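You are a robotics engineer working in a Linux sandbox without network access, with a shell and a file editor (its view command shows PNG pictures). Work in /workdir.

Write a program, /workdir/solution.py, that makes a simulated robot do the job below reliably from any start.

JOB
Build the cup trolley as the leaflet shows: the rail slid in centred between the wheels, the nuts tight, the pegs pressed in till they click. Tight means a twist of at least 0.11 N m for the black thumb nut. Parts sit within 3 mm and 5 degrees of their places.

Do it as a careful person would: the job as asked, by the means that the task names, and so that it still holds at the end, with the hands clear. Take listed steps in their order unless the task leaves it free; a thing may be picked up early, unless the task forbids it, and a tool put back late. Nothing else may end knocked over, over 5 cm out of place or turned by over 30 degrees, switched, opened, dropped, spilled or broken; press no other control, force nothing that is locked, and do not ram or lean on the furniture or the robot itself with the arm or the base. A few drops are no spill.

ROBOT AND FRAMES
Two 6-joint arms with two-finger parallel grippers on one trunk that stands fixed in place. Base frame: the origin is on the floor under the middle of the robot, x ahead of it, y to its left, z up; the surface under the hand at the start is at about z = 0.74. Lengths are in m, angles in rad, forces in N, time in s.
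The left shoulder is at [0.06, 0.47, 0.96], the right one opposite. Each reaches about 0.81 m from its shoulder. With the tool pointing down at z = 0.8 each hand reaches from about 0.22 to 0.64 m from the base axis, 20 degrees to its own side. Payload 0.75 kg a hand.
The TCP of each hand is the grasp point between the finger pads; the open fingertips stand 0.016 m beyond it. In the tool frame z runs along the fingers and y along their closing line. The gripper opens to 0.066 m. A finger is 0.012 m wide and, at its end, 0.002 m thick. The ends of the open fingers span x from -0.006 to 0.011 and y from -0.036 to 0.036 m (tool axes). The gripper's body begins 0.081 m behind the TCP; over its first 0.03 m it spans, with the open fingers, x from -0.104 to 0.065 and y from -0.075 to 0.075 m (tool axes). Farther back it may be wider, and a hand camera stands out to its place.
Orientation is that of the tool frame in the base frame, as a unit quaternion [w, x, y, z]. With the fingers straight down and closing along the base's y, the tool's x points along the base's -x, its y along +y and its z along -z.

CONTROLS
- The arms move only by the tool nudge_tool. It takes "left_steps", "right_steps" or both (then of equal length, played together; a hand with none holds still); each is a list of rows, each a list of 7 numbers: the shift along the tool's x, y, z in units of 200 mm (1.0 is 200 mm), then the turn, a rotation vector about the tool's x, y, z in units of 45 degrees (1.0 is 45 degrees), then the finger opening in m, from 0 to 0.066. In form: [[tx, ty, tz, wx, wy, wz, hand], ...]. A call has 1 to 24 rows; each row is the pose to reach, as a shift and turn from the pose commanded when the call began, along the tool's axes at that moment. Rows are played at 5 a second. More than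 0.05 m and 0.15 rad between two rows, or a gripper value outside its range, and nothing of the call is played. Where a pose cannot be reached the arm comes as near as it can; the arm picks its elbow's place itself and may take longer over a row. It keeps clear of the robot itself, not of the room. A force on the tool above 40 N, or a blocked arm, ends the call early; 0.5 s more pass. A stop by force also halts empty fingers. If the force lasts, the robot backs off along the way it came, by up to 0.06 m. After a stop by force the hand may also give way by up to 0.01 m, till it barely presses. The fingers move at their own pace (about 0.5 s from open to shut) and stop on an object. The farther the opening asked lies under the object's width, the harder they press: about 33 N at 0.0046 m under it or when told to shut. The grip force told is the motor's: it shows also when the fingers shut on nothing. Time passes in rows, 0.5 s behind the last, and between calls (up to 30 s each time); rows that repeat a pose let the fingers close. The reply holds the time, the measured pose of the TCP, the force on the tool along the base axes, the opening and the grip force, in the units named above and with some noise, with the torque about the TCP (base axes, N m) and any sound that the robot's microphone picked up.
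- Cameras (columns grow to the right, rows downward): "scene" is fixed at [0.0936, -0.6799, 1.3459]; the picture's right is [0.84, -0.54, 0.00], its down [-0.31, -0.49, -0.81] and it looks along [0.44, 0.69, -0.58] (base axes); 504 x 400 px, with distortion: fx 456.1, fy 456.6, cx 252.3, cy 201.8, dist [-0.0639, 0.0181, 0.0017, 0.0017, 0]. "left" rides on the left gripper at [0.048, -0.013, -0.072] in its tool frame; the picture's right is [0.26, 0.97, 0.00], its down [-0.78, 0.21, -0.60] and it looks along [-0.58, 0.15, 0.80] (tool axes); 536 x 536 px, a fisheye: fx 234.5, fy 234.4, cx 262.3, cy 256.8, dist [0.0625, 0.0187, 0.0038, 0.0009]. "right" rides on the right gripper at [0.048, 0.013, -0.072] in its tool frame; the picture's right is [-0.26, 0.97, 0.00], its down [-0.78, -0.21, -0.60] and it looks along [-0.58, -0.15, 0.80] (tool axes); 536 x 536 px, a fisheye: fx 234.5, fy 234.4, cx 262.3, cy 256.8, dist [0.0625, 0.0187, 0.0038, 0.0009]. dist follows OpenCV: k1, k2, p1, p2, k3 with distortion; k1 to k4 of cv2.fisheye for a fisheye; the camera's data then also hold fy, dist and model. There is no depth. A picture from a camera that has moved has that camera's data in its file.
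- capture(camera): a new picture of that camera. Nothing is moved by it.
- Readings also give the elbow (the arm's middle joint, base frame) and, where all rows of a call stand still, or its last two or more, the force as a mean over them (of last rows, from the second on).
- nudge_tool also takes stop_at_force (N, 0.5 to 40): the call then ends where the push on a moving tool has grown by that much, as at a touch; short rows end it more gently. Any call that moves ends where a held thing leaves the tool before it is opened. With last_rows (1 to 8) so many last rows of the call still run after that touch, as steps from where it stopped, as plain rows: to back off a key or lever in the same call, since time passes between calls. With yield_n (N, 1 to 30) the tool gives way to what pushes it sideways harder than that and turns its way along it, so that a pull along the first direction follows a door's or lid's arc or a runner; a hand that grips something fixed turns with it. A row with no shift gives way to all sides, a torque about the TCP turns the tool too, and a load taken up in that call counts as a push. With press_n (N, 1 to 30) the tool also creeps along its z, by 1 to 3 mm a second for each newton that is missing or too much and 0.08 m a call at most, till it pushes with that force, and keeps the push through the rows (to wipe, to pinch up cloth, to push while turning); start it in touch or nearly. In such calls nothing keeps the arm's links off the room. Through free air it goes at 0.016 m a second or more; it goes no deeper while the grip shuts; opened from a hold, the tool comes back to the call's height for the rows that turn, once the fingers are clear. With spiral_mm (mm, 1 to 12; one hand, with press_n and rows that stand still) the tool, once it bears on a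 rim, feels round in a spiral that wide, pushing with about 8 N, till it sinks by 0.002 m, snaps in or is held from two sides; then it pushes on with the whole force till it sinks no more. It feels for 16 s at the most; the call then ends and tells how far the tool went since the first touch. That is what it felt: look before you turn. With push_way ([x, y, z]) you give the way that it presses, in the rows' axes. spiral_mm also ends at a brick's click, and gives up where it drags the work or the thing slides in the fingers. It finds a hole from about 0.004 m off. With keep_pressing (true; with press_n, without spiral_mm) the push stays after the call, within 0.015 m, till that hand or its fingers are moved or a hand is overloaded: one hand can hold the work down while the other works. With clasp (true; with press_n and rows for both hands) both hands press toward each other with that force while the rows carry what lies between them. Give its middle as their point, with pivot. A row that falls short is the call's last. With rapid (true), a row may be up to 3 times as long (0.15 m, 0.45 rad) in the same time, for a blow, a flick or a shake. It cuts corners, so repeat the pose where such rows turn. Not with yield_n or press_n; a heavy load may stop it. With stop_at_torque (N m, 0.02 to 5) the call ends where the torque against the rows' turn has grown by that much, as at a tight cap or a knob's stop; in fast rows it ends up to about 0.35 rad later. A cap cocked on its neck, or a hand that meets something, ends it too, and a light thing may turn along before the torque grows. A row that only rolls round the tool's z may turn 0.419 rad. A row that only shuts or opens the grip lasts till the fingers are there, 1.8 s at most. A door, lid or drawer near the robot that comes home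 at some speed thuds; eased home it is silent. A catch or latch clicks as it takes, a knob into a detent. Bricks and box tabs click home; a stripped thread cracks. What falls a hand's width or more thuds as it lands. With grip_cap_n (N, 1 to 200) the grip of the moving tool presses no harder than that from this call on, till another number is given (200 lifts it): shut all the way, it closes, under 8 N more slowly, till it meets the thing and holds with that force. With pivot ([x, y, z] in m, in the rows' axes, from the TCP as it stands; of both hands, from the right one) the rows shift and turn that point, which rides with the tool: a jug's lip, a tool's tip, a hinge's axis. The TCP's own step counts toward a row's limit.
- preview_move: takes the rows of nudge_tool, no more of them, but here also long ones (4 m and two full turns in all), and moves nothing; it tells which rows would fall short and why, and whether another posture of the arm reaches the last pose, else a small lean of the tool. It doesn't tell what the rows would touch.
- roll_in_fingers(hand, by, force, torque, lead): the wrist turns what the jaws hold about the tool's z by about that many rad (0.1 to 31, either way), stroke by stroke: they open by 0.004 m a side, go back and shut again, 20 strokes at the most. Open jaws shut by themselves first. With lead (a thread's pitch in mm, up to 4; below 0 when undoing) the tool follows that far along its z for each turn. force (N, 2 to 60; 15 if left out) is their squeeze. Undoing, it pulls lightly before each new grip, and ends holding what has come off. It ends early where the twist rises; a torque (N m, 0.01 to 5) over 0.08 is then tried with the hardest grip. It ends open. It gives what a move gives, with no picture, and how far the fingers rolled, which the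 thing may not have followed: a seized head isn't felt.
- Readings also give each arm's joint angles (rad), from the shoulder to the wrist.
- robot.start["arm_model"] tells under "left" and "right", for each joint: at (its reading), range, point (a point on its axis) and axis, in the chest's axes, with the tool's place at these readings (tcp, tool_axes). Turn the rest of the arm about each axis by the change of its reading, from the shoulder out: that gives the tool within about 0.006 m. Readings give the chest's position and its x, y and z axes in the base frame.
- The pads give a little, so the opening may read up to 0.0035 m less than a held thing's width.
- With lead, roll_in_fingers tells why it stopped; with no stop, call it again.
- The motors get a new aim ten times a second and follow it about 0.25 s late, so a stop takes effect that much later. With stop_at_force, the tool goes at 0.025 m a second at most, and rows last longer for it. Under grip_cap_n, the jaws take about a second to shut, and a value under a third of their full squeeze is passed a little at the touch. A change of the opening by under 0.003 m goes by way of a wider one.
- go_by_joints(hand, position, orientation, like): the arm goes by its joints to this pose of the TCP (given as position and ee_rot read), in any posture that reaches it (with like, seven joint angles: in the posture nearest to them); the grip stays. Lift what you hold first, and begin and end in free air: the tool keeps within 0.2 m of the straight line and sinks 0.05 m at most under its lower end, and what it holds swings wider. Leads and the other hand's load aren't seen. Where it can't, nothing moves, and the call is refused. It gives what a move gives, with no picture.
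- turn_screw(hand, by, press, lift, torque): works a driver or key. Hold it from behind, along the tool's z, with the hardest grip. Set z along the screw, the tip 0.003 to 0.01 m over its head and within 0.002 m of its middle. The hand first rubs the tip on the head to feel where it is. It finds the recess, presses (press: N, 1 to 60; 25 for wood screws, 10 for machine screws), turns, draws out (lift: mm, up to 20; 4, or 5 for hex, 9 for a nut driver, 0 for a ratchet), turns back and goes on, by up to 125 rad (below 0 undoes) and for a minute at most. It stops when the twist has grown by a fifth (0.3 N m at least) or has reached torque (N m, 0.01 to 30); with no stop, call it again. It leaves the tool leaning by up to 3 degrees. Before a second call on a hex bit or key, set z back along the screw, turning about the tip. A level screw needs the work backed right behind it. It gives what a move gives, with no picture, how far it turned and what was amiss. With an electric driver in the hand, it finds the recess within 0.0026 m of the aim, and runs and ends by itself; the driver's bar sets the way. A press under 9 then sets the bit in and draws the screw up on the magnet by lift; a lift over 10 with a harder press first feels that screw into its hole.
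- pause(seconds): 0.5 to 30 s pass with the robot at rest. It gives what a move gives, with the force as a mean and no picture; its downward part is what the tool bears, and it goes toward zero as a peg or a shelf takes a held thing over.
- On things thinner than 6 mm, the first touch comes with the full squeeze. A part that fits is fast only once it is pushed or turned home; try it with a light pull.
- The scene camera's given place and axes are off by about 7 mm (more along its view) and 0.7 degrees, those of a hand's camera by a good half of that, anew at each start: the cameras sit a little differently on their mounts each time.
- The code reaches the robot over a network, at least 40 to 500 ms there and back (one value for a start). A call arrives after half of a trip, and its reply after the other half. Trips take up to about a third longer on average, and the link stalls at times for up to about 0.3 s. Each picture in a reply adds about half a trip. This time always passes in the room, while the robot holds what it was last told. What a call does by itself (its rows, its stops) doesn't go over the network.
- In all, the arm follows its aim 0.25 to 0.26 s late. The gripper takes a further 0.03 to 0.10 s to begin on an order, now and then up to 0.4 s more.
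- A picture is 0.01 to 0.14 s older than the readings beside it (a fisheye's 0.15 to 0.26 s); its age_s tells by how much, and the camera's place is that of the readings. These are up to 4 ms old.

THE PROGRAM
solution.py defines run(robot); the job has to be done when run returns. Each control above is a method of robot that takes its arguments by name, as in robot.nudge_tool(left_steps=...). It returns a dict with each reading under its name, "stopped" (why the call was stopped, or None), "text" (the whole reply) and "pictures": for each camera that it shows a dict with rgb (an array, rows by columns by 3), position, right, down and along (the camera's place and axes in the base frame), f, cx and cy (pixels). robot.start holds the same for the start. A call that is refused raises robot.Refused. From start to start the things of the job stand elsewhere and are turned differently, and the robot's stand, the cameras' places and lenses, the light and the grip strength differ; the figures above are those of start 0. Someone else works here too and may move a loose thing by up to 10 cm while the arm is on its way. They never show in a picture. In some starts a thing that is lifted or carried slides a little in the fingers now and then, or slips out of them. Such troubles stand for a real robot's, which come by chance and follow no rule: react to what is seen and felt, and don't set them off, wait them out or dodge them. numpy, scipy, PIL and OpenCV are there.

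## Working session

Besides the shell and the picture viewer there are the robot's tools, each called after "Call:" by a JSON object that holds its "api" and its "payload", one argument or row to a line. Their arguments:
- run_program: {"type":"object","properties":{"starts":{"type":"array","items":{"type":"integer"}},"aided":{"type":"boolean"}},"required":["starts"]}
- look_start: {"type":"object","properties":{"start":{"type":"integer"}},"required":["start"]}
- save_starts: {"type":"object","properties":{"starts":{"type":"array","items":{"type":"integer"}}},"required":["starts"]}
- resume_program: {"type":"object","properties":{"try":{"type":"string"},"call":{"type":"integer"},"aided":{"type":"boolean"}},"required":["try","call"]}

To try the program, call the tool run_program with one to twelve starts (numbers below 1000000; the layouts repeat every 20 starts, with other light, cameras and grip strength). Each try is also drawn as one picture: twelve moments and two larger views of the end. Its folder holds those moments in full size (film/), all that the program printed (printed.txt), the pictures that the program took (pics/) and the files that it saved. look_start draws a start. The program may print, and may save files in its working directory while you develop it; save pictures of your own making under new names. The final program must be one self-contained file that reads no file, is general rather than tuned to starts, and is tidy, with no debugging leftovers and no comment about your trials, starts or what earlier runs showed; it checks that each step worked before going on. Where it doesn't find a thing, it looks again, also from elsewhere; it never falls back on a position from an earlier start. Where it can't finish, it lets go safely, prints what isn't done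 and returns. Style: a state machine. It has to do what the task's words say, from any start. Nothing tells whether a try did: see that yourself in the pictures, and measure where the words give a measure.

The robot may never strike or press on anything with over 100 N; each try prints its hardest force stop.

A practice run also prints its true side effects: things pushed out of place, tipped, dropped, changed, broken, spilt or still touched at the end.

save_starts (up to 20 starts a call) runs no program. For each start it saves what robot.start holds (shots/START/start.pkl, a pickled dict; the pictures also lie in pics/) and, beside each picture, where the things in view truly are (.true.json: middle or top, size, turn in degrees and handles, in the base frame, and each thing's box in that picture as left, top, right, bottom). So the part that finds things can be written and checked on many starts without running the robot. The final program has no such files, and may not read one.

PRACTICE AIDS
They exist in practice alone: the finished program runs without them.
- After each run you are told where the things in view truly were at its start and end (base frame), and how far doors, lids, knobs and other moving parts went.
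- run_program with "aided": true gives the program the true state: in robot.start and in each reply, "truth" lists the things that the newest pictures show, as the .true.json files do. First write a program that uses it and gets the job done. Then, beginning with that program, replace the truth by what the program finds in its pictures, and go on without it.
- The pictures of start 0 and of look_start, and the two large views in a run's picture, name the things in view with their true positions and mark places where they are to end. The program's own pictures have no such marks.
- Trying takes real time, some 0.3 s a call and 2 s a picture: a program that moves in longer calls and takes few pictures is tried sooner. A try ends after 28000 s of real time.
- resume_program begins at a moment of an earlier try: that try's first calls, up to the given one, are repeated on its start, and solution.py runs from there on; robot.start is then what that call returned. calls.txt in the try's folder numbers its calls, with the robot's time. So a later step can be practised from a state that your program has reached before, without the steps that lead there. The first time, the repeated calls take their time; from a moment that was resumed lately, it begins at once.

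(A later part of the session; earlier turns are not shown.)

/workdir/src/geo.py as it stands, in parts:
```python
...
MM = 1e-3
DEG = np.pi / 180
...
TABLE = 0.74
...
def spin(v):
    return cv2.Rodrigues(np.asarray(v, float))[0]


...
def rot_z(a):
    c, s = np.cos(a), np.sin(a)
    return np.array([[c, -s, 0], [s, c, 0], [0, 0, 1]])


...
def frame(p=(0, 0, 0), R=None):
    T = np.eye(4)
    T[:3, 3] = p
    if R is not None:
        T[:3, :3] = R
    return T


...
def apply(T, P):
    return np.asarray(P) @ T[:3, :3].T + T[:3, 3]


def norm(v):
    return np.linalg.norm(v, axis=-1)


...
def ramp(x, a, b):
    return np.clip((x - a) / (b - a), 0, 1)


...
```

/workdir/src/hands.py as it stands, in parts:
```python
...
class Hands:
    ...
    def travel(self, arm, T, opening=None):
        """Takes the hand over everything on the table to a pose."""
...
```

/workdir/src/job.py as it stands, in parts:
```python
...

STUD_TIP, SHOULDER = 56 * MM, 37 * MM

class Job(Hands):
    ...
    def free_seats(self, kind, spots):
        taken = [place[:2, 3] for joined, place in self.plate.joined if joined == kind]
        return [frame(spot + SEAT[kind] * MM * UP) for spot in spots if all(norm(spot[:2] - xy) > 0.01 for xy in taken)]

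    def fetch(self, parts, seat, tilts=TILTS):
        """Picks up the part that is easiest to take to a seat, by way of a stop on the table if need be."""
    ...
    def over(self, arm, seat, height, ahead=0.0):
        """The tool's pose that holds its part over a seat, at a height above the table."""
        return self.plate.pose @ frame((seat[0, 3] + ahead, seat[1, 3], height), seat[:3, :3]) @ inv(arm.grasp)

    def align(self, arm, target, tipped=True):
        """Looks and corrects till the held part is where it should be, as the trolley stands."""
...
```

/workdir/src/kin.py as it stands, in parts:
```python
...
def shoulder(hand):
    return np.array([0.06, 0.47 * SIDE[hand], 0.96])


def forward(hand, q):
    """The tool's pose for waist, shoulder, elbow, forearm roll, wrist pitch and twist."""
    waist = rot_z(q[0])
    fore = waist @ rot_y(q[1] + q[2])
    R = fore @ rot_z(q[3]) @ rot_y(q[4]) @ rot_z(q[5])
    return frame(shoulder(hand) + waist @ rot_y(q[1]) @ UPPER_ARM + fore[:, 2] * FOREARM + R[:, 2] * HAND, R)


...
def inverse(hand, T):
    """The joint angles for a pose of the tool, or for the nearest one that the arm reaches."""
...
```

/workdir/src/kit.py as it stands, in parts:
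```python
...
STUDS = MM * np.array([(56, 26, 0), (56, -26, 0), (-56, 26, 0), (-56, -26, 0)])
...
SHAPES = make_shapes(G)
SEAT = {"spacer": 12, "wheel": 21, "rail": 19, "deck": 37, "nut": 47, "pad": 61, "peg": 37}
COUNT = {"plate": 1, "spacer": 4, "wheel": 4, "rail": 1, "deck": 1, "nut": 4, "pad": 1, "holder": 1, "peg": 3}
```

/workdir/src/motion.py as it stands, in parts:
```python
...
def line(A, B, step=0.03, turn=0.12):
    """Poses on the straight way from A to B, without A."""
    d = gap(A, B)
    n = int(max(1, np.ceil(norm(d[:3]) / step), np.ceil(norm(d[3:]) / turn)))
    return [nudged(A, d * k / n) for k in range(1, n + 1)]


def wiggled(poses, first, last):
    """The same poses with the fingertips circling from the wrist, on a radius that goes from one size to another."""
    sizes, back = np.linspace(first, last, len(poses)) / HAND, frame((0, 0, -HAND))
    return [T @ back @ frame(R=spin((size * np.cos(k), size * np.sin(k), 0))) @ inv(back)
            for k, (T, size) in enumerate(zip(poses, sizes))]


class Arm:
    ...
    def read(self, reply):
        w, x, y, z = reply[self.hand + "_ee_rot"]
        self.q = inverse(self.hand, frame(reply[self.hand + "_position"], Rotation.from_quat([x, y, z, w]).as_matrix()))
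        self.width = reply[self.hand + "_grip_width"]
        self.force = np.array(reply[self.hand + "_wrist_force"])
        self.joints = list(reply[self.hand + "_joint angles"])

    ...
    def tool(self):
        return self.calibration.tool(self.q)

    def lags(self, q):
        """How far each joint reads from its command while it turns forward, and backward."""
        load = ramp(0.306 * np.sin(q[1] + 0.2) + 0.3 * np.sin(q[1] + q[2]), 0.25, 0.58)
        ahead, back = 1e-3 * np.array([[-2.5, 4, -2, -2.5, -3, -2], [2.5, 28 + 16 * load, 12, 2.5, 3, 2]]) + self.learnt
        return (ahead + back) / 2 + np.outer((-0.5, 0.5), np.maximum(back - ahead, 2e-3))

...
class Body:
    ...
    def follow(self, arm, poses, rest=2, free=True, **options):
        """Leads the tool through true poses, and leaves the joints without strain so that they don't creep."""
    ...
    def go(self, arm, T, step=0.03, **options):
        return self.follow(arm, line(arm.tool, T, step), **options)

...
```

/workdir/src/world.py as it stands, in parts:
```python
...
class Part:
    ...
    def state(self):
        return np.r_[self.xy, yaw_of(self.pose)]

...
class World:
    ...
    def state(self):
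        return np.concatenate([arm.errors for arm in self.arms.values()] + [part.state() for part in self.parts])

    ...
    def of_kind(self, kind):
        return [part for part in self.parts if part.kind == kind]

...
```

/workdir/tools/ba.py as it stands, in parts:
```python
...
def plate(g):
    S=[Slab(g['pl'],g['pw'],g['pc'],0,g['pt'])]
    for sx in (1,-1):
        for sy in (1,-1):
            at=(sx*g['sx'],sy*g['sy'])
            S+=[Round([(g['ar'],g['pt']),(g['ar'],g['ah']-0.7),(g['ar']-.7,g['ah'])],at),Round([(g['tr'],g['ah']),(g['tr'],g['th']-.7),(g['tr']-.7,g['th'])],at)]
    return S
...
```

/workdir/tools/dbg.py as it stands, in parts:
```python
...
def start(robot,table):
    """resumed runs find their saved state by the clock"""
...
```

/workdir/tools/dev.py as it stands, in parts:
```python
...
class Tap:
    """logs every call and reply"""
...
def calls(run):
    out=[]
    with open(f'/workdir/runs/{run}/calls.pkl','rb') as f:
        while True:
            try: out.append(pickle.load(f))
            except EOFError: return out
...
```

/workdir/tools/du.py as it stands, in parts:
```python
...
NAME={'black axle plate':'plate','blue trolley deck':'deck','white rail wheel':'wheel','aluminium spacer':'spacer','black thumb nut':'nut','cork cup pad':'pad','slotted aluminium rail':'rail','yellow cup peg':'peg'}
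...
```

```bash
cd /workdir; for s in 2 11; do echo "--- $s"; grep -v '^  T' runs/015_start$s/printed.txt | sed 's/ -0\. / 0 /g; s/  */ /g' | awk '/take rail/{exit} {print}' | grep -v "^ L.* [rl] \(spacer\|wheel\|nut\) 0.[6-9]" | cut -c1-130 | tail -n +14; done
```

```text
--- 2
== 65 set_plate t 137
 take plate [508. -62.9] right cost 0.7 tilt 10 head -21
 L68 r plate 0.87 [ 0.2 0.1 -0.1]
 L71 r plate 0.86 [-1.3 -0.4 0.5]
STOPPED 73 stopped in row 5 (right hand): the force on the tool passed its limit at 40 N (the readings are from after the stop); t
set_plate: the arm was stopped on its way
== 73 recover t 170
 L79 r plate 0.85 [1.7 1. 0.5]
== 79 survey t 181
== 97 clear t 216
== 97 set_plate t 216
 take plate [502.4 -78.9] right cost 0.7 tilt 10 head -19
 L100 r plate 0.85 [-0. 0.1 -0.1]
 L105 r plate 0.87 [-1. -0.6 0.5]
 L111 r plate 0.85 [ 1.3 2.2 -0.1]
== 111 set_plate t 260
== 111 spacers t 260
 take spacer [ 381.4 -101.9] right cost 3.2 tilt 10 head -4
 L119 r plate 0.81 [-0.2 0.1 0.1] held 0.89 [-0.2 -0.1 0.4 0 0 0. ] w15.8
 L124 r plate 0.81 [ 0.1 0.3 -0.1] held 0.84 [ 0.2 0. -0.2 0 0 0. ] w15.8
 L126 r plate 0.75 [-0.1 0.1 -0.3] held 0.83 [ 0. 0.1 -0.1 0. 0 0 ] w15.8
 in [-1.9 -1.7 -3.2]
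 down [-0.5 -0.3 0.1]
 L133 r plate 0.76 [ 0. 0.5 -0.6]
 seat 0.8564124292603768 shoulder 0.16106101424601935
== 133 spacers t 296
 take spacer [407.5 -62.7] right cost 4.2 tilt 18 head -5
 L143 r plate 0.83 [-0. -0.2 0.2] held 0.82 [ 0.1 0.1 -0.3 0 0 0. ] w15.5
 L148 r plate 0.83 [-0.2 -0.1 0. ] held 0.73 [ 0.6 0.2 -0.7 0 0 0. ] w15.5
 in [-1.6 -0.9 0.2]
 down [-0.8 -0.7 -1.5]
 L157 r plate 0.78 [-0.3 -0.8 0.1]
 seat 0.6829496837443384 shoulder 0.1610744169113465
== 157 spacers t 337
 take spacer [ 514.7 -300.3] right cost 2.0 tilt 0 head -5
 L165 r plate 0.85 [ 0.3 0.1 -0.1] held 0.95 [ 0.5 0. -0.8 0. 0 0. ] w15.6
 L170 r plate 0.85 [-0.3 -0.1 0 ] held 0.94 [ 0.1 0 -0.1 0 0 0. ] w15.5
 L176 r plate 0.84 [0.2 0.4 0. ] held 0.78 [ 0.5 0.2 -1. 0. 0 0 ] w15.5
 in [0.3 0.8 8.1]
 L184 r plate 0.86 [-0. -0.1 -0.1]
 seat 0.8446352046956003 shoulder 0.15420450629020885
== 184 spacers t 384
 take spacer [ 657.9 -303.7] right cost 4.1 tilt 18 head -1
 L192 r plate 0.80 [-0.5 -0.3 0 ] held 0.74 [-0.1 -0.2 0.1 0 0 0. ] w15.6
 L197 r plate 0.80 [-0.2 0.1 0 ] held 0.77 [ 0.1 0.1 -0.1 0 0 0. ] w15.6
 L203 r plate 0.81 [ 0.2 -0.2 0.2] held 0.83 [-0.2 0.1 0.2 0. 0 0 ] w15.6
 L208 r plate 0.82 [-0.1 0.1 0 ] held 0.73 [ 0.1 0. -0.2 0 0 0. ] w15.6
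 in [-0.5 -0.4 -0.1]
 down [ 0.2 -0.5 0.3]
 L214 r plate 0.78 [0.1 0.7 0.2]
 seat 0.7303908098873859 shoulder 0.10149103856423485
== 214 spacers t 434
== 214 wheels t 434
 take wheel [ 530.8 -230.7] right cost 1.3 tilt 10 head 3
 L222 r plate 0.72 [ 0.5 -0.2 0 ] held 0.75 [ 0.1 -0.5 -0.5 0. 0. 0 ] w34.9
 L228 r plate 0.72 [-0.1 -0.2 0. ] held 0.78 [-0. -0.1 0. 0. 0. 0 ] w34.9
 in [-0.6 0.3 5.4]
 L236 r plate 0.72 [ 0.1 0. -0.1]
 seat 0.8469800580577241 shoulder 0.2216142511904938
== 236 wheels t 473
 take wheel [ 606. -226.4] right cost 2.8 tilt 18 head 6
 L246 r plate 0.78 [-0.2 -0.4 0.1] held 0.78 [-0.2 0. 0.6 0. 0. 0 ] w34.7
 L251 r plate 0.78 [ 0.1 0 0. ] held 0.77 [ 0. 0. 0. 0. 0. -0.] w34.7
 in [0.3 0.9 5.9]
 L259 r plate 0.70 [ 0.1 0.2 0 ]
 seat 0.18159889850705982 shoulder 0.36587714424646245
== 259 wheels t 515
 take wheel [ 619.3 -130.8] right cost 3.7 tilt 25 head -1
 L267 r plate 0.73 [ 1. 0.7 -0.2] held 0.78 [-0. -0.2 0.2 0 0. 0. ] w34.7
 L270 r plate 0.68 [ 0. -0.2 0. ] held 0.81 [ 0.2 0.2 -0.4 0 0. 0. ] w34.7
 L276 r plate 0.64 [0.1 0.3 0. ] held 0.37 [-2.3 -0.7 2.8 0 0. 0. ] w34.7
 L281 r plate 0.79 [-0.5 -0.4 0. ] held 0.43 [-1.3 0. 1.8 0. 0. 0 ] w34.7
 L285 r plate 0.80 [-1.4 -2.3 -0.4] held 0.44 [-0.4 0.1 1. 0. 0. 0 ] w34.7
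 in [-0.8 1.3 5. ]
 L291 r plate 0.78 [-2. -3.6 -1. ]
 seat 0.6196674576287632 shoulder 0.1493782263908013
== 291 wheels t 567
 take wheel [603.5 -69.4] right cost 6.5 tilt 31 head -6
 L299 r plate 0.80 [-0.7 -0.7 0.1] held 0.78 [ 1.6 0.4 -1.5 0. 0. 0 ] w34.7
 L304 r plate 0.78 [-0.1 -0.1 -0.1] held 0.77 [ 0.1 0. -0.2 0. 0. 0 ] w34.7
 L308 r plate 0.78 [-0.1 0. 0 ] held 0.78 [ 0. 0. 0 0. 0. -0.] w34.7
 in [-1.2 -0.5 -2.5]
 down [-0.1 -0.3 0.1]
 L313 r plate 0.73 [ 0.2 -0.1 0. ]
 seat 0.6618234791503197 shoulder 0.0858429891121304
== 313 wheels t 604
== 313 rail t 604
--- 11
 in [ 0.9 -0.8 7.5]
 L54 l plate 0.87 [-0.1 0 0.1]
 seat 0.7487300445767577 shoulder 0.2035660820419342
== 54 spacers t 106
 take spacer [ 371.7 -209. ] right cost 5.7 tilt 18 head 5
 L60 r spacer 0.46 [1.2 0.2 0. ]
 L63 r plate 0.76 [-0.3 1.3 -0.4] held 0.52 [-0.1 -1.1 -1. 0. 0 0 ] w16.1
 L68 r plate 0.75 [-0.3 0.1 -0.1] held 0.72 [-0.8 -0.6 1.1 0 0. 0. ] w16.1
 L74 r plate 0.78 [0.2 0. 0. ] held 0.85 [ 0.1 -0.1 0 0. 0 0 ] w16.1
 L79 r plate 0.78 [-0.2 -0.2 -0.1] held 0.65 [ 0.3 0.3 -0.4 0. 0 0 ] w16.1
 in [2. 1.2 7.9]
 L87 r plate 0.75 [ 0.1 -0.4 0.1]
 seat 0.7120984419075889 shoulder 0.12675616942216583
== 87 spacers t 160
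 take spacer [564.7 -86.1] right cost 4.5 tilt 18 head -7
 L94 r spacer 0.52 [3.8 1.5 0. ]
 L97 r plate 0.81 [ 0.8 -0.3 0.2] held 0.87 [ 2. 0.3 -2.8 0. 0 0 ] w15.8
 L100 r plate 0.79 [-0.1 -0.3 -0.1] held 0.84 [ 0.5 0.2 -1. 0. 0 0 ] w15.8
 L106 r plate 0.82 [-0. 0.1 0.2] held 0.78 [ 0. 0. -0.1 0 0 0. ] w15.8
 in [0.1 0.5 5.6]
 L113 r plate 0.83 [-0.1 0.2 -0.1]
 seat 0.47435721455459223 shoulder 0.06438335017034953
== 113 spacers t 201
 take spacer [546.1 -41.7] right cost 5.7 tilt 18 head 4
 L121 r plate 0.68 [ 0.8 0.7 -0.2] held 0.64 [ 0.2 0.2 -0.2 0. 0 0 ] w15.6
 L126 r plate 0.70 [0. 0. 0.1] held 0.70 [ 2.7 0.5 -0.9 0. 7.4 -0.8] w15.6
 L131 r plate 0.70 [ 0.2 -0.4 0.1] held 0.21 [0. 0. 0. 0. 0. 0.] w15.6
spacers: the spacer isn't properly in the fingers
== 131 recover t 228
== 137 survey t 239
== 154 clear t 272
== 154 set_plate t 272
== 154 spacers t 272
 take spacer [480.3 -43. ] right cost 2.9 tilt 10 head -0
 L163 r plate 0.72 [ 0.9 0 -0.1] held 0.82 [ 0.2 0. -0.4 0. 0. 0 ] w15.8
 L168 r plate 0.67 [-0. -0.2 0.1] held 0.81 [ 0. 0 -0. 0. 0. -0.] w15.8
 L173 r plate 0.69 [ 0.1 -0.1 0 ] held 0.65 [ 0.5 0.2 -0.9 0. 0 0 ] w15.8
 in [ 0.4 -0.1 8.2]
 L181 r plate 0.78 [-0.2 0.2 0 ]
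 seat 0.7376594337452873 shoulder 0.12835586387794826
== 181 spacers t 330
== 181 wheels t 330
 take wheel [ 560.3 -221.3] right cost 3.7 tilt 25 head 4
 L189 r plate 0.76 [-0.9 -0.5 -0.1] held 0.65 [ 0.5 0.3 -1.3 0. 0. 0 ] w34.9
 L194 r plate 0.80 [ 0.1 0. 0 ] held 0.67 [ 0.1 0.1 -0.4 0. 0. 0 ] w34.9
 L199 r plate 0.78 [ 0.1 -0.2 0.2] held 0.65 [ 0.2 0.1 -0.2 0. 0. 0 ] w34.9
 in [0.3 1.8 8.8]
 L207 r plate 0.64 [-0.1 0.2 -0.1]
 seat 0.743297168675691 shoulder 0.08786999687531909
== 207 wheels t 372
 take wheel [ 500.2 -124.4] right cost 6.1 tilt 25 head 7
 L215 r plate 0.73 [-0.5 -0.2 -0.2] held 0.68 [-0.1 -0.1 0.1 0 0. 0. ] w35.0
 L220 r plate 0.74 [ 0.1 -0.1 0 ] held 0.67 [-0. 0 -0. 0. 0 -0.] w35.0
 L225 r plate 0.73 [0.2 0.2 0.1] held 0.67 [-0. 0. 0.2 0 0. 0. ] w35.0
 in [-1.1 0.6 4.3]
 L233 r plate 0.63 [-0.1 -0.5 0 ]
 seat 0.8381518039424501 shoulder 0.12048792121556018
== 233 wheels t 414
 take wheel [ 437. -210.1] right cost 0.1 tilt 0 head -5
 L238 r wheel 0.58 [-0.7 0.2 0.1]
 L241 r plate 0.81 [0.7 0.5 0.2] held 0.72 [ 0.3 -0.1 0.1 0 0. 0. ] w34.9
 L246 r plate 0.81 [ 0.1 -0.1 0 ] held 0.73 [ 0.1 0. -0.3 0. 0. 0. ] w34.9
 L252 r plate 0.80 [0. 0.1 0. ] held 0.71 [-0. 0 -0.1 0. 0. 0. ] w34.9
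 in [0.5 0.8 7.1]
 L260 r plate 0.67 [-0.2 0.1 -0.1]
 seat 0.225864707668276 shoulder 0.25588431960557356
== 260 wheels t 457
 take wheel [ 507.1 -299.9] right cost 0.1 tilt 0 head -6
 L265 r wheel 0.59 [ 0.7 -0.5 0. ]
 L268 r plate 0.62 [-0.6 -0.2 -0.4] held 0.74 [ 0.8 0.1 -1. 0. 0 0 ] w35.0
 L273 r plate 0.62 [-0. -0.2 -0.1] held 0.72 [ 0. 0 -0. 0. 0 -0.] w35.0
 L279 r plate 0.55 [0.1 0. 0.2] held 0.74 [-0. 0 0. 0. 0. -0.] w35.0
 in [-1.3 -0.3 -2.5]
 down [-0.9 -0.2 -1.2]
 L288 r plate 0.53 [ 0.1 -0.2 0.1]
 seat 0.9489559218265764 shoulder 0.1445751476440521
== 288 wheels t 503
== 288 rail t 503
```

```bash
cd /workdir; head -30 runs/015_start2/printed.txt | cut -c1-330; python - <<'E'
import sys; sys.path.insert(0,'/workdir/tools')
from dbg import *
C=calls('015_start2')
for n in list(range(33,44))+list(range(68,78)):
    name,kw,r=C[n]
    if name=='capture': print(n,'cap',[ (NAME.get(t['name']),t['centre'],t['yaw'],t['tilt']) for t in r['truth'] if 'plate' in t['name']]); continue
    rows=kw.get('right_steps')
    print(n,name,len(rows) if rows else '',np.array(r['right_position'])*1e3,r['right_wrist_force'],r['right_grip_width'],r['right_grasp_force'],np.round(r['right_joint angles'],2).tolist())
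E
```

```text
== 20 clear t 32
  T plate[512,-41,28]y-88t0
 take nut [370.9  95.9] left cost 0.0 tilt 0 head 365
 L22 l nut 0.96 [-0.5 -0.9 -0. ]
 L25 l nut 0.77 [ 1.2 -0.2 -0. ]
 L31 l nut 0.91 [ 0.2  1.3 -0. ]
== 31 clear t 72
  T plate[512,-41,28]y-88t0
== 31 set_plate t 72
  T plate[512,-41,28]y-88t0
 take plate [507.8 -42.8] right cost 1.1 tilt 0 head 294
 L34 r plate 0.86 [-0.7 -1.1 -0. ]
 L39 r plate 0.85 [-0.1  0.2 -0. ]
STOPPED 41 stopped in row 5 (right hand): the force on the tool passed its limit at 40 N (the readings are from after the stop); the commanded pose is now the measured one
set_plate: the arm was stopped on its way
== 41 recover t 92
  T plate[486,-53,35]y-93t6
 L47 r plate 0.83 [ 7.2 -2.5 -5.1]
== 47 survey t 103
  T plate[513,-60,28]y-93t0
== 65 clear t 137
  T plate[513,-60,28]y-93t0
== 65 set_plate t 137
  T plate[513,-60,28]y-93t0
 take plate [508.  -62.9] right cost 0.7 tilt 10 head -21
 L68 r plate 0.87 [ 0.2  0.1 -0.1]
 L71 r plate 0.86 [-1.3 -0.4  0.5]
STOPPED 73 stopped in row 5 (right hand): the force on the tool passed its limit at 40 N (the readings are from after the stop); the commanded pose is now the measured one
set_plate: the arm was stopped on its way
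== 73 recover t 170
33 nudge_tool 18 [489.8 -97.8 809.4] [-1.6, -1.0, -0.6] 0.0279 0.0 [0.7, 0.92, 0.0, 0.93, 0.03, 1.26, 1.06]
34 cap [('plate', [0.512, -0.041, 0.768], -88.0, 0)]
35 nudge_tool 8 [490.8 -96.5 773.7] [-2.7, -3.2, 0.2] 0.0279 0.0 [0.7, 0.97, 0.0, 0.97, 0.03, 1.16, 1.06]
36 nudge_tool 4 [490.9 -96.5 773.6] [-1.3, -0.5, -0.1] 0.0279 0.1 [0.7, 0.97, 0.0, 0.97, 0.03, 1.16, 1.06]
37 nudge_tool 4 [490.4 -96.9 772.2] [0.3, -0.4, 0.2] 0.0279 0.0 [0.7, 0.97, 0.0, 0.97, 0.03, 1.16, 1.06]
38 nudge_tool 2 [490.6 -97.  772.2] [9.3, 7.8, 3.9] 0.0094 33.1 [0.7, 0.97, 0.0, 0.97, 0.03, 1.16, 1.06]
39 cap [('plate', [0.512, -0.041, 0.768], -88.0, 0)]
40 nudge_tool 7 [ 486.1 -102.   783.3] [-5.7, -4.2, -7.3] 0.0094 32.7 [0.7, 0.96, 0.0, 0.96, 0.03, 1.22, 1.06]
41 nudge_tool 12 [ 457.5 -105.4  782.7] [-12.9, -10.9, -2.2] 0.0094 33.3 [0.73, 0.93, 0.0, 1.02, 0.03, 1.28, 1.1]
42 nudge_tool 7 [ 455.2 -108.2  794.2] [8.5, 7.1, -5.7] 0.0094 32.8 [0.73, 0.93, 0.0, 0.98, 0.03, 1.35, 1.1]
43 nudge_tool 9 [ 483.9 -113.6  804.3] [-2.1, -1.0, -4.2] 0.0094 32.9 [0.69, 0.87, 0.0, 1.06, 0.03, 1.19, 1.05]
68 cap [('plate', [0.513, -0.06, 0.768], -93.0, 0)]
69 nudge_tool 8 [ 536.7 -114.9  774.8] [-6.7, -6.0, 0.0] 0.0279 0.1 [0.65, 0.95, 0.0, 1.02, -0.02, 0.98, 0.26]
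70 nudge_tool 2 [ 536.6 -115.2  775.1] [-10.1, -7.8, 0.6] 0.0095 33.0 [0.65, 0.95, 0.0, 1.02, -0.02, 0.98, 0.26]
71 cap [('plate', [0.513, -0.06, 0.768], -93.0, 0)]
72 nudge_tool 7 [ 531.8 -119.1  788.9] [-5.0, -3.7, -5.0] 0.0095 33.1 [0.65, 0.92, 0.0, 1.01, -0.02, 1.04, 0.25]
73 nudge_tool 12 [ 496.5 -114.7  779.3] [-12.7, -10.4, -2.4] 0.0095 33.1 [0.7, 0.9, 0.0, 1.08, -0.04, 1.08, 0.3]
74 nudge_tool 7 [ 492.9 -117.7  792.7] [6.6, 5.3, -5.7] 0.0095 33.0 [0.7, 0.88, 0.0, 1.07, -0.03, 1.14, 0.3]
75 nudge_tool 9 [ 527.4 -135.7  802.2] [-6.9, -5.2, -5.4] 0.0095 32.4 [0.63, 0.84, 0.0, 1.13, -0.02, 1.0, 0.23]
76 nudge_tool 8 [ 531.5 -131.5  773.6] [-3.0, -1.3, 2.0] 0.0095 33.1 [0.63, 0.9, 0.0, 1.13, -0.02, 0.92, 0.23]
77 nudge_tool 2 [ 531.5 -131.1  773.7] [0.3, 0.5, -0.1] 0.0275 0.1 [0.63, 0.9, 0.0, 1.13, -0.02, 0.92, 0.23]
```

```bash
cd /workdir; cat > tools/lag.py <<'E'
import sys; sys.path.insert(0,'/workdir/tools')
from dbg import *
def rowT(r): return frame(np.array(r[:3])*0.2,spin(np.array(r[3:6])*45*DEG))
def pose(r,h):
    w,x,y,z=r[h+'_ee_rot']; return frame(r[h+'_position'],Rotation.from_quat([x,y,z,w]).as_matrix())
def lags(run):
    C=calls(run); cmd={}; out=[]
    for n,(name,kw,r) in enumerate(C):
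        if isinstance(r,str): continue
        if name=='go_by_joints':
            w,x,y,z=kw['orientation']; cmd[kw['hand']]=frame(kw['position'],Rotation.from_quat([x,y,z,w]).as_matrix())
        if name=='nudge_tool':
            for h in SIDE:
                rows=kw.get(h+'_steps')
                if rows and h in cmd:
                    if r['stopped']: cmd[h]=pose(r,h); continue
                    Q=[inverse(h,cmd[h]@rowT(x)) for x in rows]; cmd[h]=cmd[h]@rowT(rows[-1]); q=inverse(h,pose(r,h))
                    if len(rows)>5: out.append((n,h,r[h+'_grip_width'],q,q-Q[-2],np.sign(Q[-2]-Q[-5])*(abs(Q[-2]-Q[-5])>2e-3),q-Q[-1]))
                    
        if name in('roll_in_fingers',): cmd.pop(kw['hand'],None)
    return out
if __name__=='__main__':
  for run in sys.argv[1:]:
    print(run)
    for n,h,w,q,lag,way,lag2 in lags(run):
        if 0.008<w<0.0105 or 0.0185<w<0.0205: print(n,h[0],'w%.0f'%(w*1e3),'lever %.2f %.2f'%(norm(forward(h,q)[:2,3]-shoulder(h)[:2]),0.3*np.sin(q[1]+q[2])+0.2*np.sin(q[1]+q[2]+q[4])),way[[1,2,4]],lag*1e3,lag2[[1,2]]*1e3)
E
python tools/lag.py 014_start2 015_start2 014_start11 015_start11 | cut -c1-150
```

```text
014_start2
26 l w19 lever 0.49 0.25 [-1. -1.  1.] [ 1.6 48.8 10.4 -0.7 -5.3  2.1] [32.2  2.8]
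27 l w19 lever 0.33 0.20 [ 1.  1. -1.] [ 2.6 -2.9 -5.4 -2.6 13.7  4.1] [12.4  1.8]
28 l w19 lever 0.33 0.16 [ 1.  0. -1.] [ 3.   0.3 -2.8 -5.8 11.3  6.6] [17.7  5. ]
38 r w10 lever 0.56 0.29 [-1. -1.  1.] [ 1.3 64.7 11.  -3.1  0.5 -0.6] [48.8 10. ]
39 r w10 lever 0.51 0.27 [ 1.  1. -1.] [ 4.1 13.2  3.  -2.9  1.1  4.1] [30.5  4. ]
40 r w10 lever 0.51 0.26 [ 1.  0. -1.] [ 6.  11.1  1.9 -7.4  5.9  5.2] [26.7  2.9]
015_start2
26 l w19 lever 0.49 0.25 [-1. -1.  1.] [ 1.2 50.8  8.4 -1.2 -3.5  1.9] [34.7  3.9]
27 l w19 lever 0.33 0.20 [ 1.  1. -1.] [ 1.6 -5.8 -0.9 -3.1 11.6  4.9] [9.6 2.9]
28 l w19 lever 0.33 0.16 [ 1.  0. -1.] [ 1.9 -0.7 -0.2 -6.8  7.5  6.7] [17.3  4.3]
40 r w9 lever 0.56 0.28 [-1. -1.  1.] [-0.9 68.9 14.7 -0.5 -1.3 -1. ] [53.8  8.5]
42 r w9 lever 0.54 0.26 [-1. -1.  1.] [  0.3  62.2 -11.8  -4.1   6.4   1.4] [ 44.5 -19.9]
43 r w9 lever 0.55 0.29 [ 1.  1. -1.] [  2.7   5.7 -26.5  -5.4  19.3   1.1] [ 26.2 -21.4]
44 r w9 lever 0.55 0.28 [ 1.  1. -1.] [ -1.2  -2.3 -27.6  -6.2  24.9  -4.2] [ 15.2 -19.6]
72 r w10 lever 0.59 0.31 [-1. -1.  1.] [-0.4 69.2 18.6 -3.1 -5.8 -0.3] [48.6 16.8]
74 r w10 lever 0.56 0.29 [-1. -1.  1.] [ 0.1 52.1  6.1 -4.5 -9.5  2.5] [29.   0.9]
75 r w10 lever 0.57 0.31 [ 1.  1. -1.] [ 2.  -7.   6.1  3.3  5.2  0.2] [18.9 11.2]
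76 r w10 lever 0.58 0.31 [ 1.  0. -1.] [ -3.6 -12.6  -5.8   0.    9.9  -1.8] [10.4 -3.6]
106 r w10 lever 0.58 0.31 [-1. -1.  1.] [ 0.2 68.  16.1 -6.6 -5.2  2.9] [46.6  7. ]
107 r w10 lever 0.54 0.30 [ 1.  1. -1.] [-3.3 20.2 -8.   2.2 10.5 -6.3] [43.7  0.8]
108 r w10 lever 0.54 0.29 [ 1.  1. -1.] [-4.8  8.7 -6.9  3.3 19.  -3.3] [29.2  3.7]
319 r w19 lever 0.37 0.20 [-1. -1.  1.] [-1.2 36.7 15.9 -4.2 -7.7  4.3] [15.9  8.9]
320 r w19 lever 0.36 0.20 [ 1.  1. -1.] [-5.  -3.1 -0.1  3.4  6.  -9. ] [16.5  7.9]
331 r w19 lever 0.38 0.20 [ 1. -1.  1.] [-4.7  2.2 11.7 -5.   2.  -4.4] [22.2  4. ]
337 r w19 lever 0.39 0.20 [ 1. -1.  1.] [-4.   1.8 14.3 -4.1 -4.1  4.9] [23.2  7. ]
339 r w19 lever 0.41 0.21 [ 1. -1.  1.] [-5.   0.5 14.6 -3.8 -1.4  2.8] [22.3  7.4]
341 r w19 lever 0.47 0.24 [ 1. -1.  1.] [-4.8  4.2 11.  -2.1 -0.2  3.9] [27.4  3.7]
343 r w19 lever 0.48 0.24 [ 1. -1.  1.] [-6.8 -0.  16.4  0.1 -2.3 -3.6] [23.6  9.2]
345 r w19 lever 0.49 0.25 [ 1. -1.  1.] [-7.2  0.6 17.  -0.9 -4.4 -4.3] [24.5  9.8]
014_start11
28 l w10 lever 0.53 0.27 [-1. -1.  1.] [ 0.8 62.2 21.8 -1.4 -3.7 -0.8] [40.8 14.9]
29 l w10 lever 0.56 0.29 [ 1.  1. -1.] [ 3.6 14.7  0.1 -6.8  4.   6.5] [39.9  7.3]
30 l w9 lever 0.56 0.28 [ 1.  1. -1.] [ 0.6  4.6  3.3 -4.7  5.5  4.9] [26.8 12.2]
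015_start11
27 l w10 lever 0.52 0.26 [-1. -1.  1.] [ 0.9 65.9 20.1 -2.8 -2.5  1.4] [46.1  9. ]
29 l w10 lever 0.56 0.28 [ 1.  0. -1.] [-1.3  6.2 -1.6 -2.2  5.4 -3.6] [27.1  7.7]
296 r w20 lever 0.33 0.18 [-1. -1.  1.] [ 2.4 41.1  4.  -0.7  0.4 -0.4] [18.8 -3.6]
297 r w20 lever 0.35 0.19 [ 1.  1. -1.] [-1.3  1.3 -1.1  0.4  5.7 -4.6] [23.9  4.9]
307 r w20 lever 0.37 0.19 [ 1. -1.  1.] [-0.8  3.4  7.2 -1.2  8.   5.7] [23.9  2.9]
316 r w20 lever 0.39 0.20 [ 1. -1.  1.] [-0.   3.2  9.3  2.2  2.4 -3.3] [22.2  3.9]
318 r w20 lever 0.41 0.21 [ 1. -1.  1.] [-1.5  3.3  9.9  2.2  0.3 -6.4] [22.8  4.6]
320 r w20 lever 0.48 0.24 [ 1. -1.  1.] [-0.3  9.3  6.1 -1.8 10.5 -1.2] [30.5  0.8]
322 r w20 lever 0.50 0.25 [ 1. -1.  1.] [-1.4 12.9  3.5 -1.  15.2 -3.6] [34.5 -1.9]
324 r w20 lever 0.52 0.26 [ 1. -1.  1.] [-0.8 12.8  7.6 -2.4 11.1 -2.5] [35.   2.3]
```

```bash
cd /workdir; python - <<'E'
s=open('src/motion.py').read()
s=s.replace('''        load = ramp(0.306 * np.sin(q[1] + 0.2) + 0.3 * np.sin(q[1] + q[2]), 0.25, 0.58)
        ahead, back = 1e-3 * np.array([[-2.5, 4, -2, -2.5, -3, -2], [2.5, 28 + 16 * load, 12, 2.5, 3, 2]]) + self.learnt
''','''        fore = FOREARM * np.sin(q[1] + q[2])
        out = norm(UPPER_ARM) * np.sin(q[1] + 0.2) + fore
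        lags = np.array([[-2.5, 4, -2, -2.5, -3, -2], [2.5, 28 + 16 * ramp(out, 0.25, 0.58), 12, 2.5, 3, 2]])
        lags[:, 1:3] += WEIGHTS.get(self.held and self.held.kind, 0) * np.array([[4, 3], [10, 7]]) * (out, fore)
        ahead, back = 1e-3 * lags + self.learnt
''')
s=s.replace('''def wiggled(''','''def turned(T, point, angle):
    """A pose turned about the upright through a point."""
    return frame(point) @ frame(R=rot_z(angle)) @ frame(-point) @ T


def wiggled(''')
open('src/motion.py','w').write(s)
s=open('src/kit.py').read()
s+='WEIGHTS = {"plate": 3.7, "rail": 1.0, "deck": 1.5}\n'
s=s.replace('"deck": 37','"deck": 38')
open('src/kit.py','w').write(s)
s=open('src/job.py').read()
s=s.replace("56 * MM, 37 * MM","56 * MM, 38 * MM")
open('src/job.py','w').write(s)
E
cat > solution.py <<'E'
import sys; sys.path.insert(0,'/workdir/tools')
from dbg import *
def run(robot):
    robot=Tap(robot); H=start(robot,[('015_start11',233),('015_start11',207),('015_start2',157),('015_start2',133)]); B=H.body
    kind=H.state[:-1]; arm,seat=H.fetch(H.world.of_kind(kind),H.free_seats(kind,STUDS)[0])
    def at(z,d=(0,0)): 
        T=H.over(arm,seat,z*MM); return frame(T[:3,3]+MM*np.r_[d,0],T[:3,:3])
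    H.travel(arm,at(68)); H.align(arm,lambda:at(61)); res={}
    for d in ((0,0),(1.2,0),(-1.2,0),(0,1.2),(0,-1.2)):
      for how in 'ABC':
        B.go(arm,at(44),0.005); H.align(arm,lambda:at(42,d),False); c=apply(H.plate.pose,seat[:3,3]); p0=H.plate.xy.copy()
        if how=='A': P=line(at(42,d),at(24,d),0.0015)
        if how=='B': P=line(at(42,d),at(34,d),0.002)+[turned(at(z,d),c,a*DEG) for z,a in zip(np.linspace(33,26,16),12*np.sin(np.arange(1,17)*np.pi/4))]
        if how=='C': P=line(at(42,d),at(34,d),0.002)+[at(z,np.array(d)+4*np.sin(k*np.pi/2.5)*np.array([np.cos(k*0.2),np.sin(k*0.2)])) for k,z in enumerate(np.linspace(33,26,16))]
        B.follow(arm,P,free=False); z=(arm.tool@arm.grasp)[2,3]-TABLE; res.setdefault(how,[]).append(round(z*1e3,1))
        B.go(arm,at(46),0.005,free=False)
    print(res)
E
```

```text
(no output)
```

Call:
{"api": "resume_program", "payload": {
  "try": "015_start11",
  "call": 233,
  "aided": true
}}

```text
start 11: the program ran to its end; ended at 692 s after 159 calls; force stops 0; side effects: cc wheel1 is still touched; picture: runs/016_start11/film.png
truly, at the start (base frame, m): black axle plate middle [0.429, 0.026, 0.768], turned -173.0 degrees; aluminium spacer middle [0.317, 0.101, 0.744], turned -87.0 degrees; white rail wheel middle [0.5, -0.123, 0.748], turned -78.0 degrees; aluminium spacer middle [0.372, -0.208, 0.744], turned -110.0 degrees; white rail wheel middle [0.436, -0.209, 0.748], turned -79.0 degrees; aluminium spacer middle [0.547, -0.041, 0.744], turned -177.0 degrees; white rail wheel middle [0.506, -0.299, 0.748], turned -128.0 degrees; aluminium spacer middle [0.566, -0.086, 0.744], turned 41.0 degrees; white rail wheel middle [0.559, -0.22, 0.748], turned -108.0 degrees; slotted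 aluminium rail middle [0.306, -0.216, 0.75], turned -94.0 degrees; blue trolley deck middle [0.539, 0.26, 0.752], turned -93.0 degrees; cork cup pad middle [0.402, -0.122, 0.748], turned -86.0 degrees; black thumb nut middle [0.443, 0.334, 0.747], turned -134.0 degrees; black thumb nut middle [0.529, 0.127, 0.747], turned -124.0 degrees; black thumb nut middle [0.359, 0.115, 0.747], turned 55.0 degrees; black thumb nut middle [0.428, 0.148, 0.747], turned -31.0 degrees
truly, at the end (base frame, m): black axle plate middle [0.389, 0.016, 0.768], turned -119.0 degrees; aluminium spacer middle [0.394, 0.077, 0.756], turned -118.0 degrees; white rail wheel middle [0.439, 0.052, 0.769], turned -63.0 degrees; aluminium spacer middle [0.439, 0.052, 0.756], turned -93.0 degrees; white rail wheel middle [0.341, -0.02, 0.796], turned -17.0 degrees; aluminium spacer middle [0.408, -0.029, 0.756], turned 77.0 degrees; white rail wheel middle [0.506, -0.299, 0.748], turned -128.0 degrees; aluminium spacer middle [0.34, -0.021, 0.756], turned 84.0 degrees; white rail wheel middle [0.394, 0.077, 0.769], turned -81.0 degrees; slotted aluminium rail middle [0.306, -0.216, 0.75], turned -94.0 degrees; blue trolley deck middle [0.539, 0.26, 0.752], turned -93.0 degrees; cork cup pad middle [0.402, -0.122, 0.748], turned -86.0 degrees; black thumb nut middle [0.443, 0.334, 0.747], turned -134.0 degrees; black thumb nut middle [0.529, 0.127, 0.747], turned -124.0 degrees; black thumb nut middle [0.359, 0.115, 0.747], turned 55.0 degrees; black thumb nut middle [0.428, 0.148, 0.747], turned -31.0 degrees
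resume (3.599999999999966, '015_start11', 233)
 take wheel [ 437.  -210.1] right cost 0.1 tilt 0 head -5
 L235 r wheel 0.86 [0.2 0.1 0. ]
 L238 r wheel 0.59 [-0.1 -0.1 -0. ]
 L241 r plate 0.70 [ 1.3 -0.8 -0.8] held 0.75 [ 0.3 -0.1 -0.1  0.   0.  -0. ] w34.8
 L246 r plate 0.70 [0.  0.1 0. ] held 0.74 [ 0. -0. -0.  0.  0.  0.] w34.8
 L252 r plate 0.70 [ 0.1 -0.1  0. ] held 0.40 [-0.5 -0.3  0.7  0.   0.  -0. ] w34.8
 L260 r plate 0.69 [ 0.  -0.1  0.3] held 0.66 [ 0.   0.  -0.5  0.   0.   0. ] w34.8
 L269 r plate 0.71 [-0.8 -2.   0.8] held 0.66 [ 0.4  0.1 -0.6  0.   0.   0. ] w34.8
 L275 r plate 0.69 [ 0.4 -0.1  0.4] held 0.67 [ 0.   0.  -0.1  0.   0.  -0. ] w34.8
 L277 r plate 0.69 [ 0.  -0.  -0.1] held 0.68 [ 0.1  0.  -0.2  0.   0.   0. ] w34.8
 L285 r plate 0.69 [0.1 0.2 0. ] held 0.76 [ 1.4  0.1 -2.7  0.   0.   0. ] w34.8
 L294 r plate 0.69 [ 0.2  0.3 -0. ] held 0.74 [ 1.1  0.  -2.4  0.   0.   0. ] w34.9
 L296 r plate 0.72 [-0.  0.  0.] held 0.77 [ 0.2  0.2 -0.5  0.   0.   0. ] w34.9
 L301 r plate 0.73 [ 1.6  1.8 -0.3] held 0.79 [ 0.2 -0.1 -0.4 -0.   0.  -0. ] w34.8
 L306 r plate 0.71 [0.1 0.  0. ] held 0.78 [-0. -0.  0. -0.  0.  0.] w34.8
 L311 r plate 0.71 [-0.1 -0.   0. ] held 0.79 [ 0.  0. -0.  0.  0.  0.] w34.8
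 L316 r plate 0.70 [-0.   0.2 -0.1] held 0.79 [ 0. -0.  0.  0.  0.  0.] w34.8
 L325 r plate 0.72 [-0.2 -0.2  0.1] held 0.81 [ 0.1  0.  -0.1  0.   0.   0. ] w34.8
 L333 r plate 0.73 [-0.1 -0.2  0.6] held 0.79 [-0. -0.  0.  0.  0.  0.] w34.8
 L336 r plate 0.72 [ 0.2 -0.   0. ] held 0.80 [ 0.  0. -0.  0.  0.  0.] w34.8
 L344 r plate 0.72 [ 0.2  0.6 -0.1] held 0.62 [-0.1 -0.3  0.   0.   0.  -0. ] w34.8
 L349 r plate 0.73 [ 0.1 -0.  -0. ] held 0.62 [ 0.   0.  -0.2  0.   0.   0. ] w34.8
 L358 r plate 0.70 [-0.5 -0.9  0.2] held 0.64 [ 0.6  0.2 -0.4  0.   0.   0. ] w34.8
 L366 r plate 0.69 [0.6 0.  0.6] held 0.65 [0. 0. 0. 0. 0. 0.] w34.8
 L371 r plate 0.70 [-1.1 -1.   0.4] held 0.70 [-0.3  0.  -0.4 -0.   0.   0. ] w33.3
 L376 r plate 0.70 [-0. -0.  0.] held 0.70 [ 0.1  0.1 -0.1 -0.   0.   0. ] w33.3
 L384 r plate 0.69 [-0.3  0.1 -0.1] held 0.72 [ 0.  -0.  -0.1 -0.   0.   0. ] w33.3
 L387 r plate 0.73 [-0.1  0.1 -0. ] held 0.70 [ 0.  0. -0. -0.  0.  0.] w33.3
{'A': [np.float64(34.6), np.float64(34.2), np.float64(22.7), np.float64(35.0), np.float64(27.5)], 'B': [np.float64(28.8), np.float64(34.9), np.float64(24.9), np.float64(26.9), np.float64(27.8)], 'C': [np.float64(30.6), np.float64(37.4), np.float64(27.5), np.float64(27.9), np.float64(29.7)]}
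```

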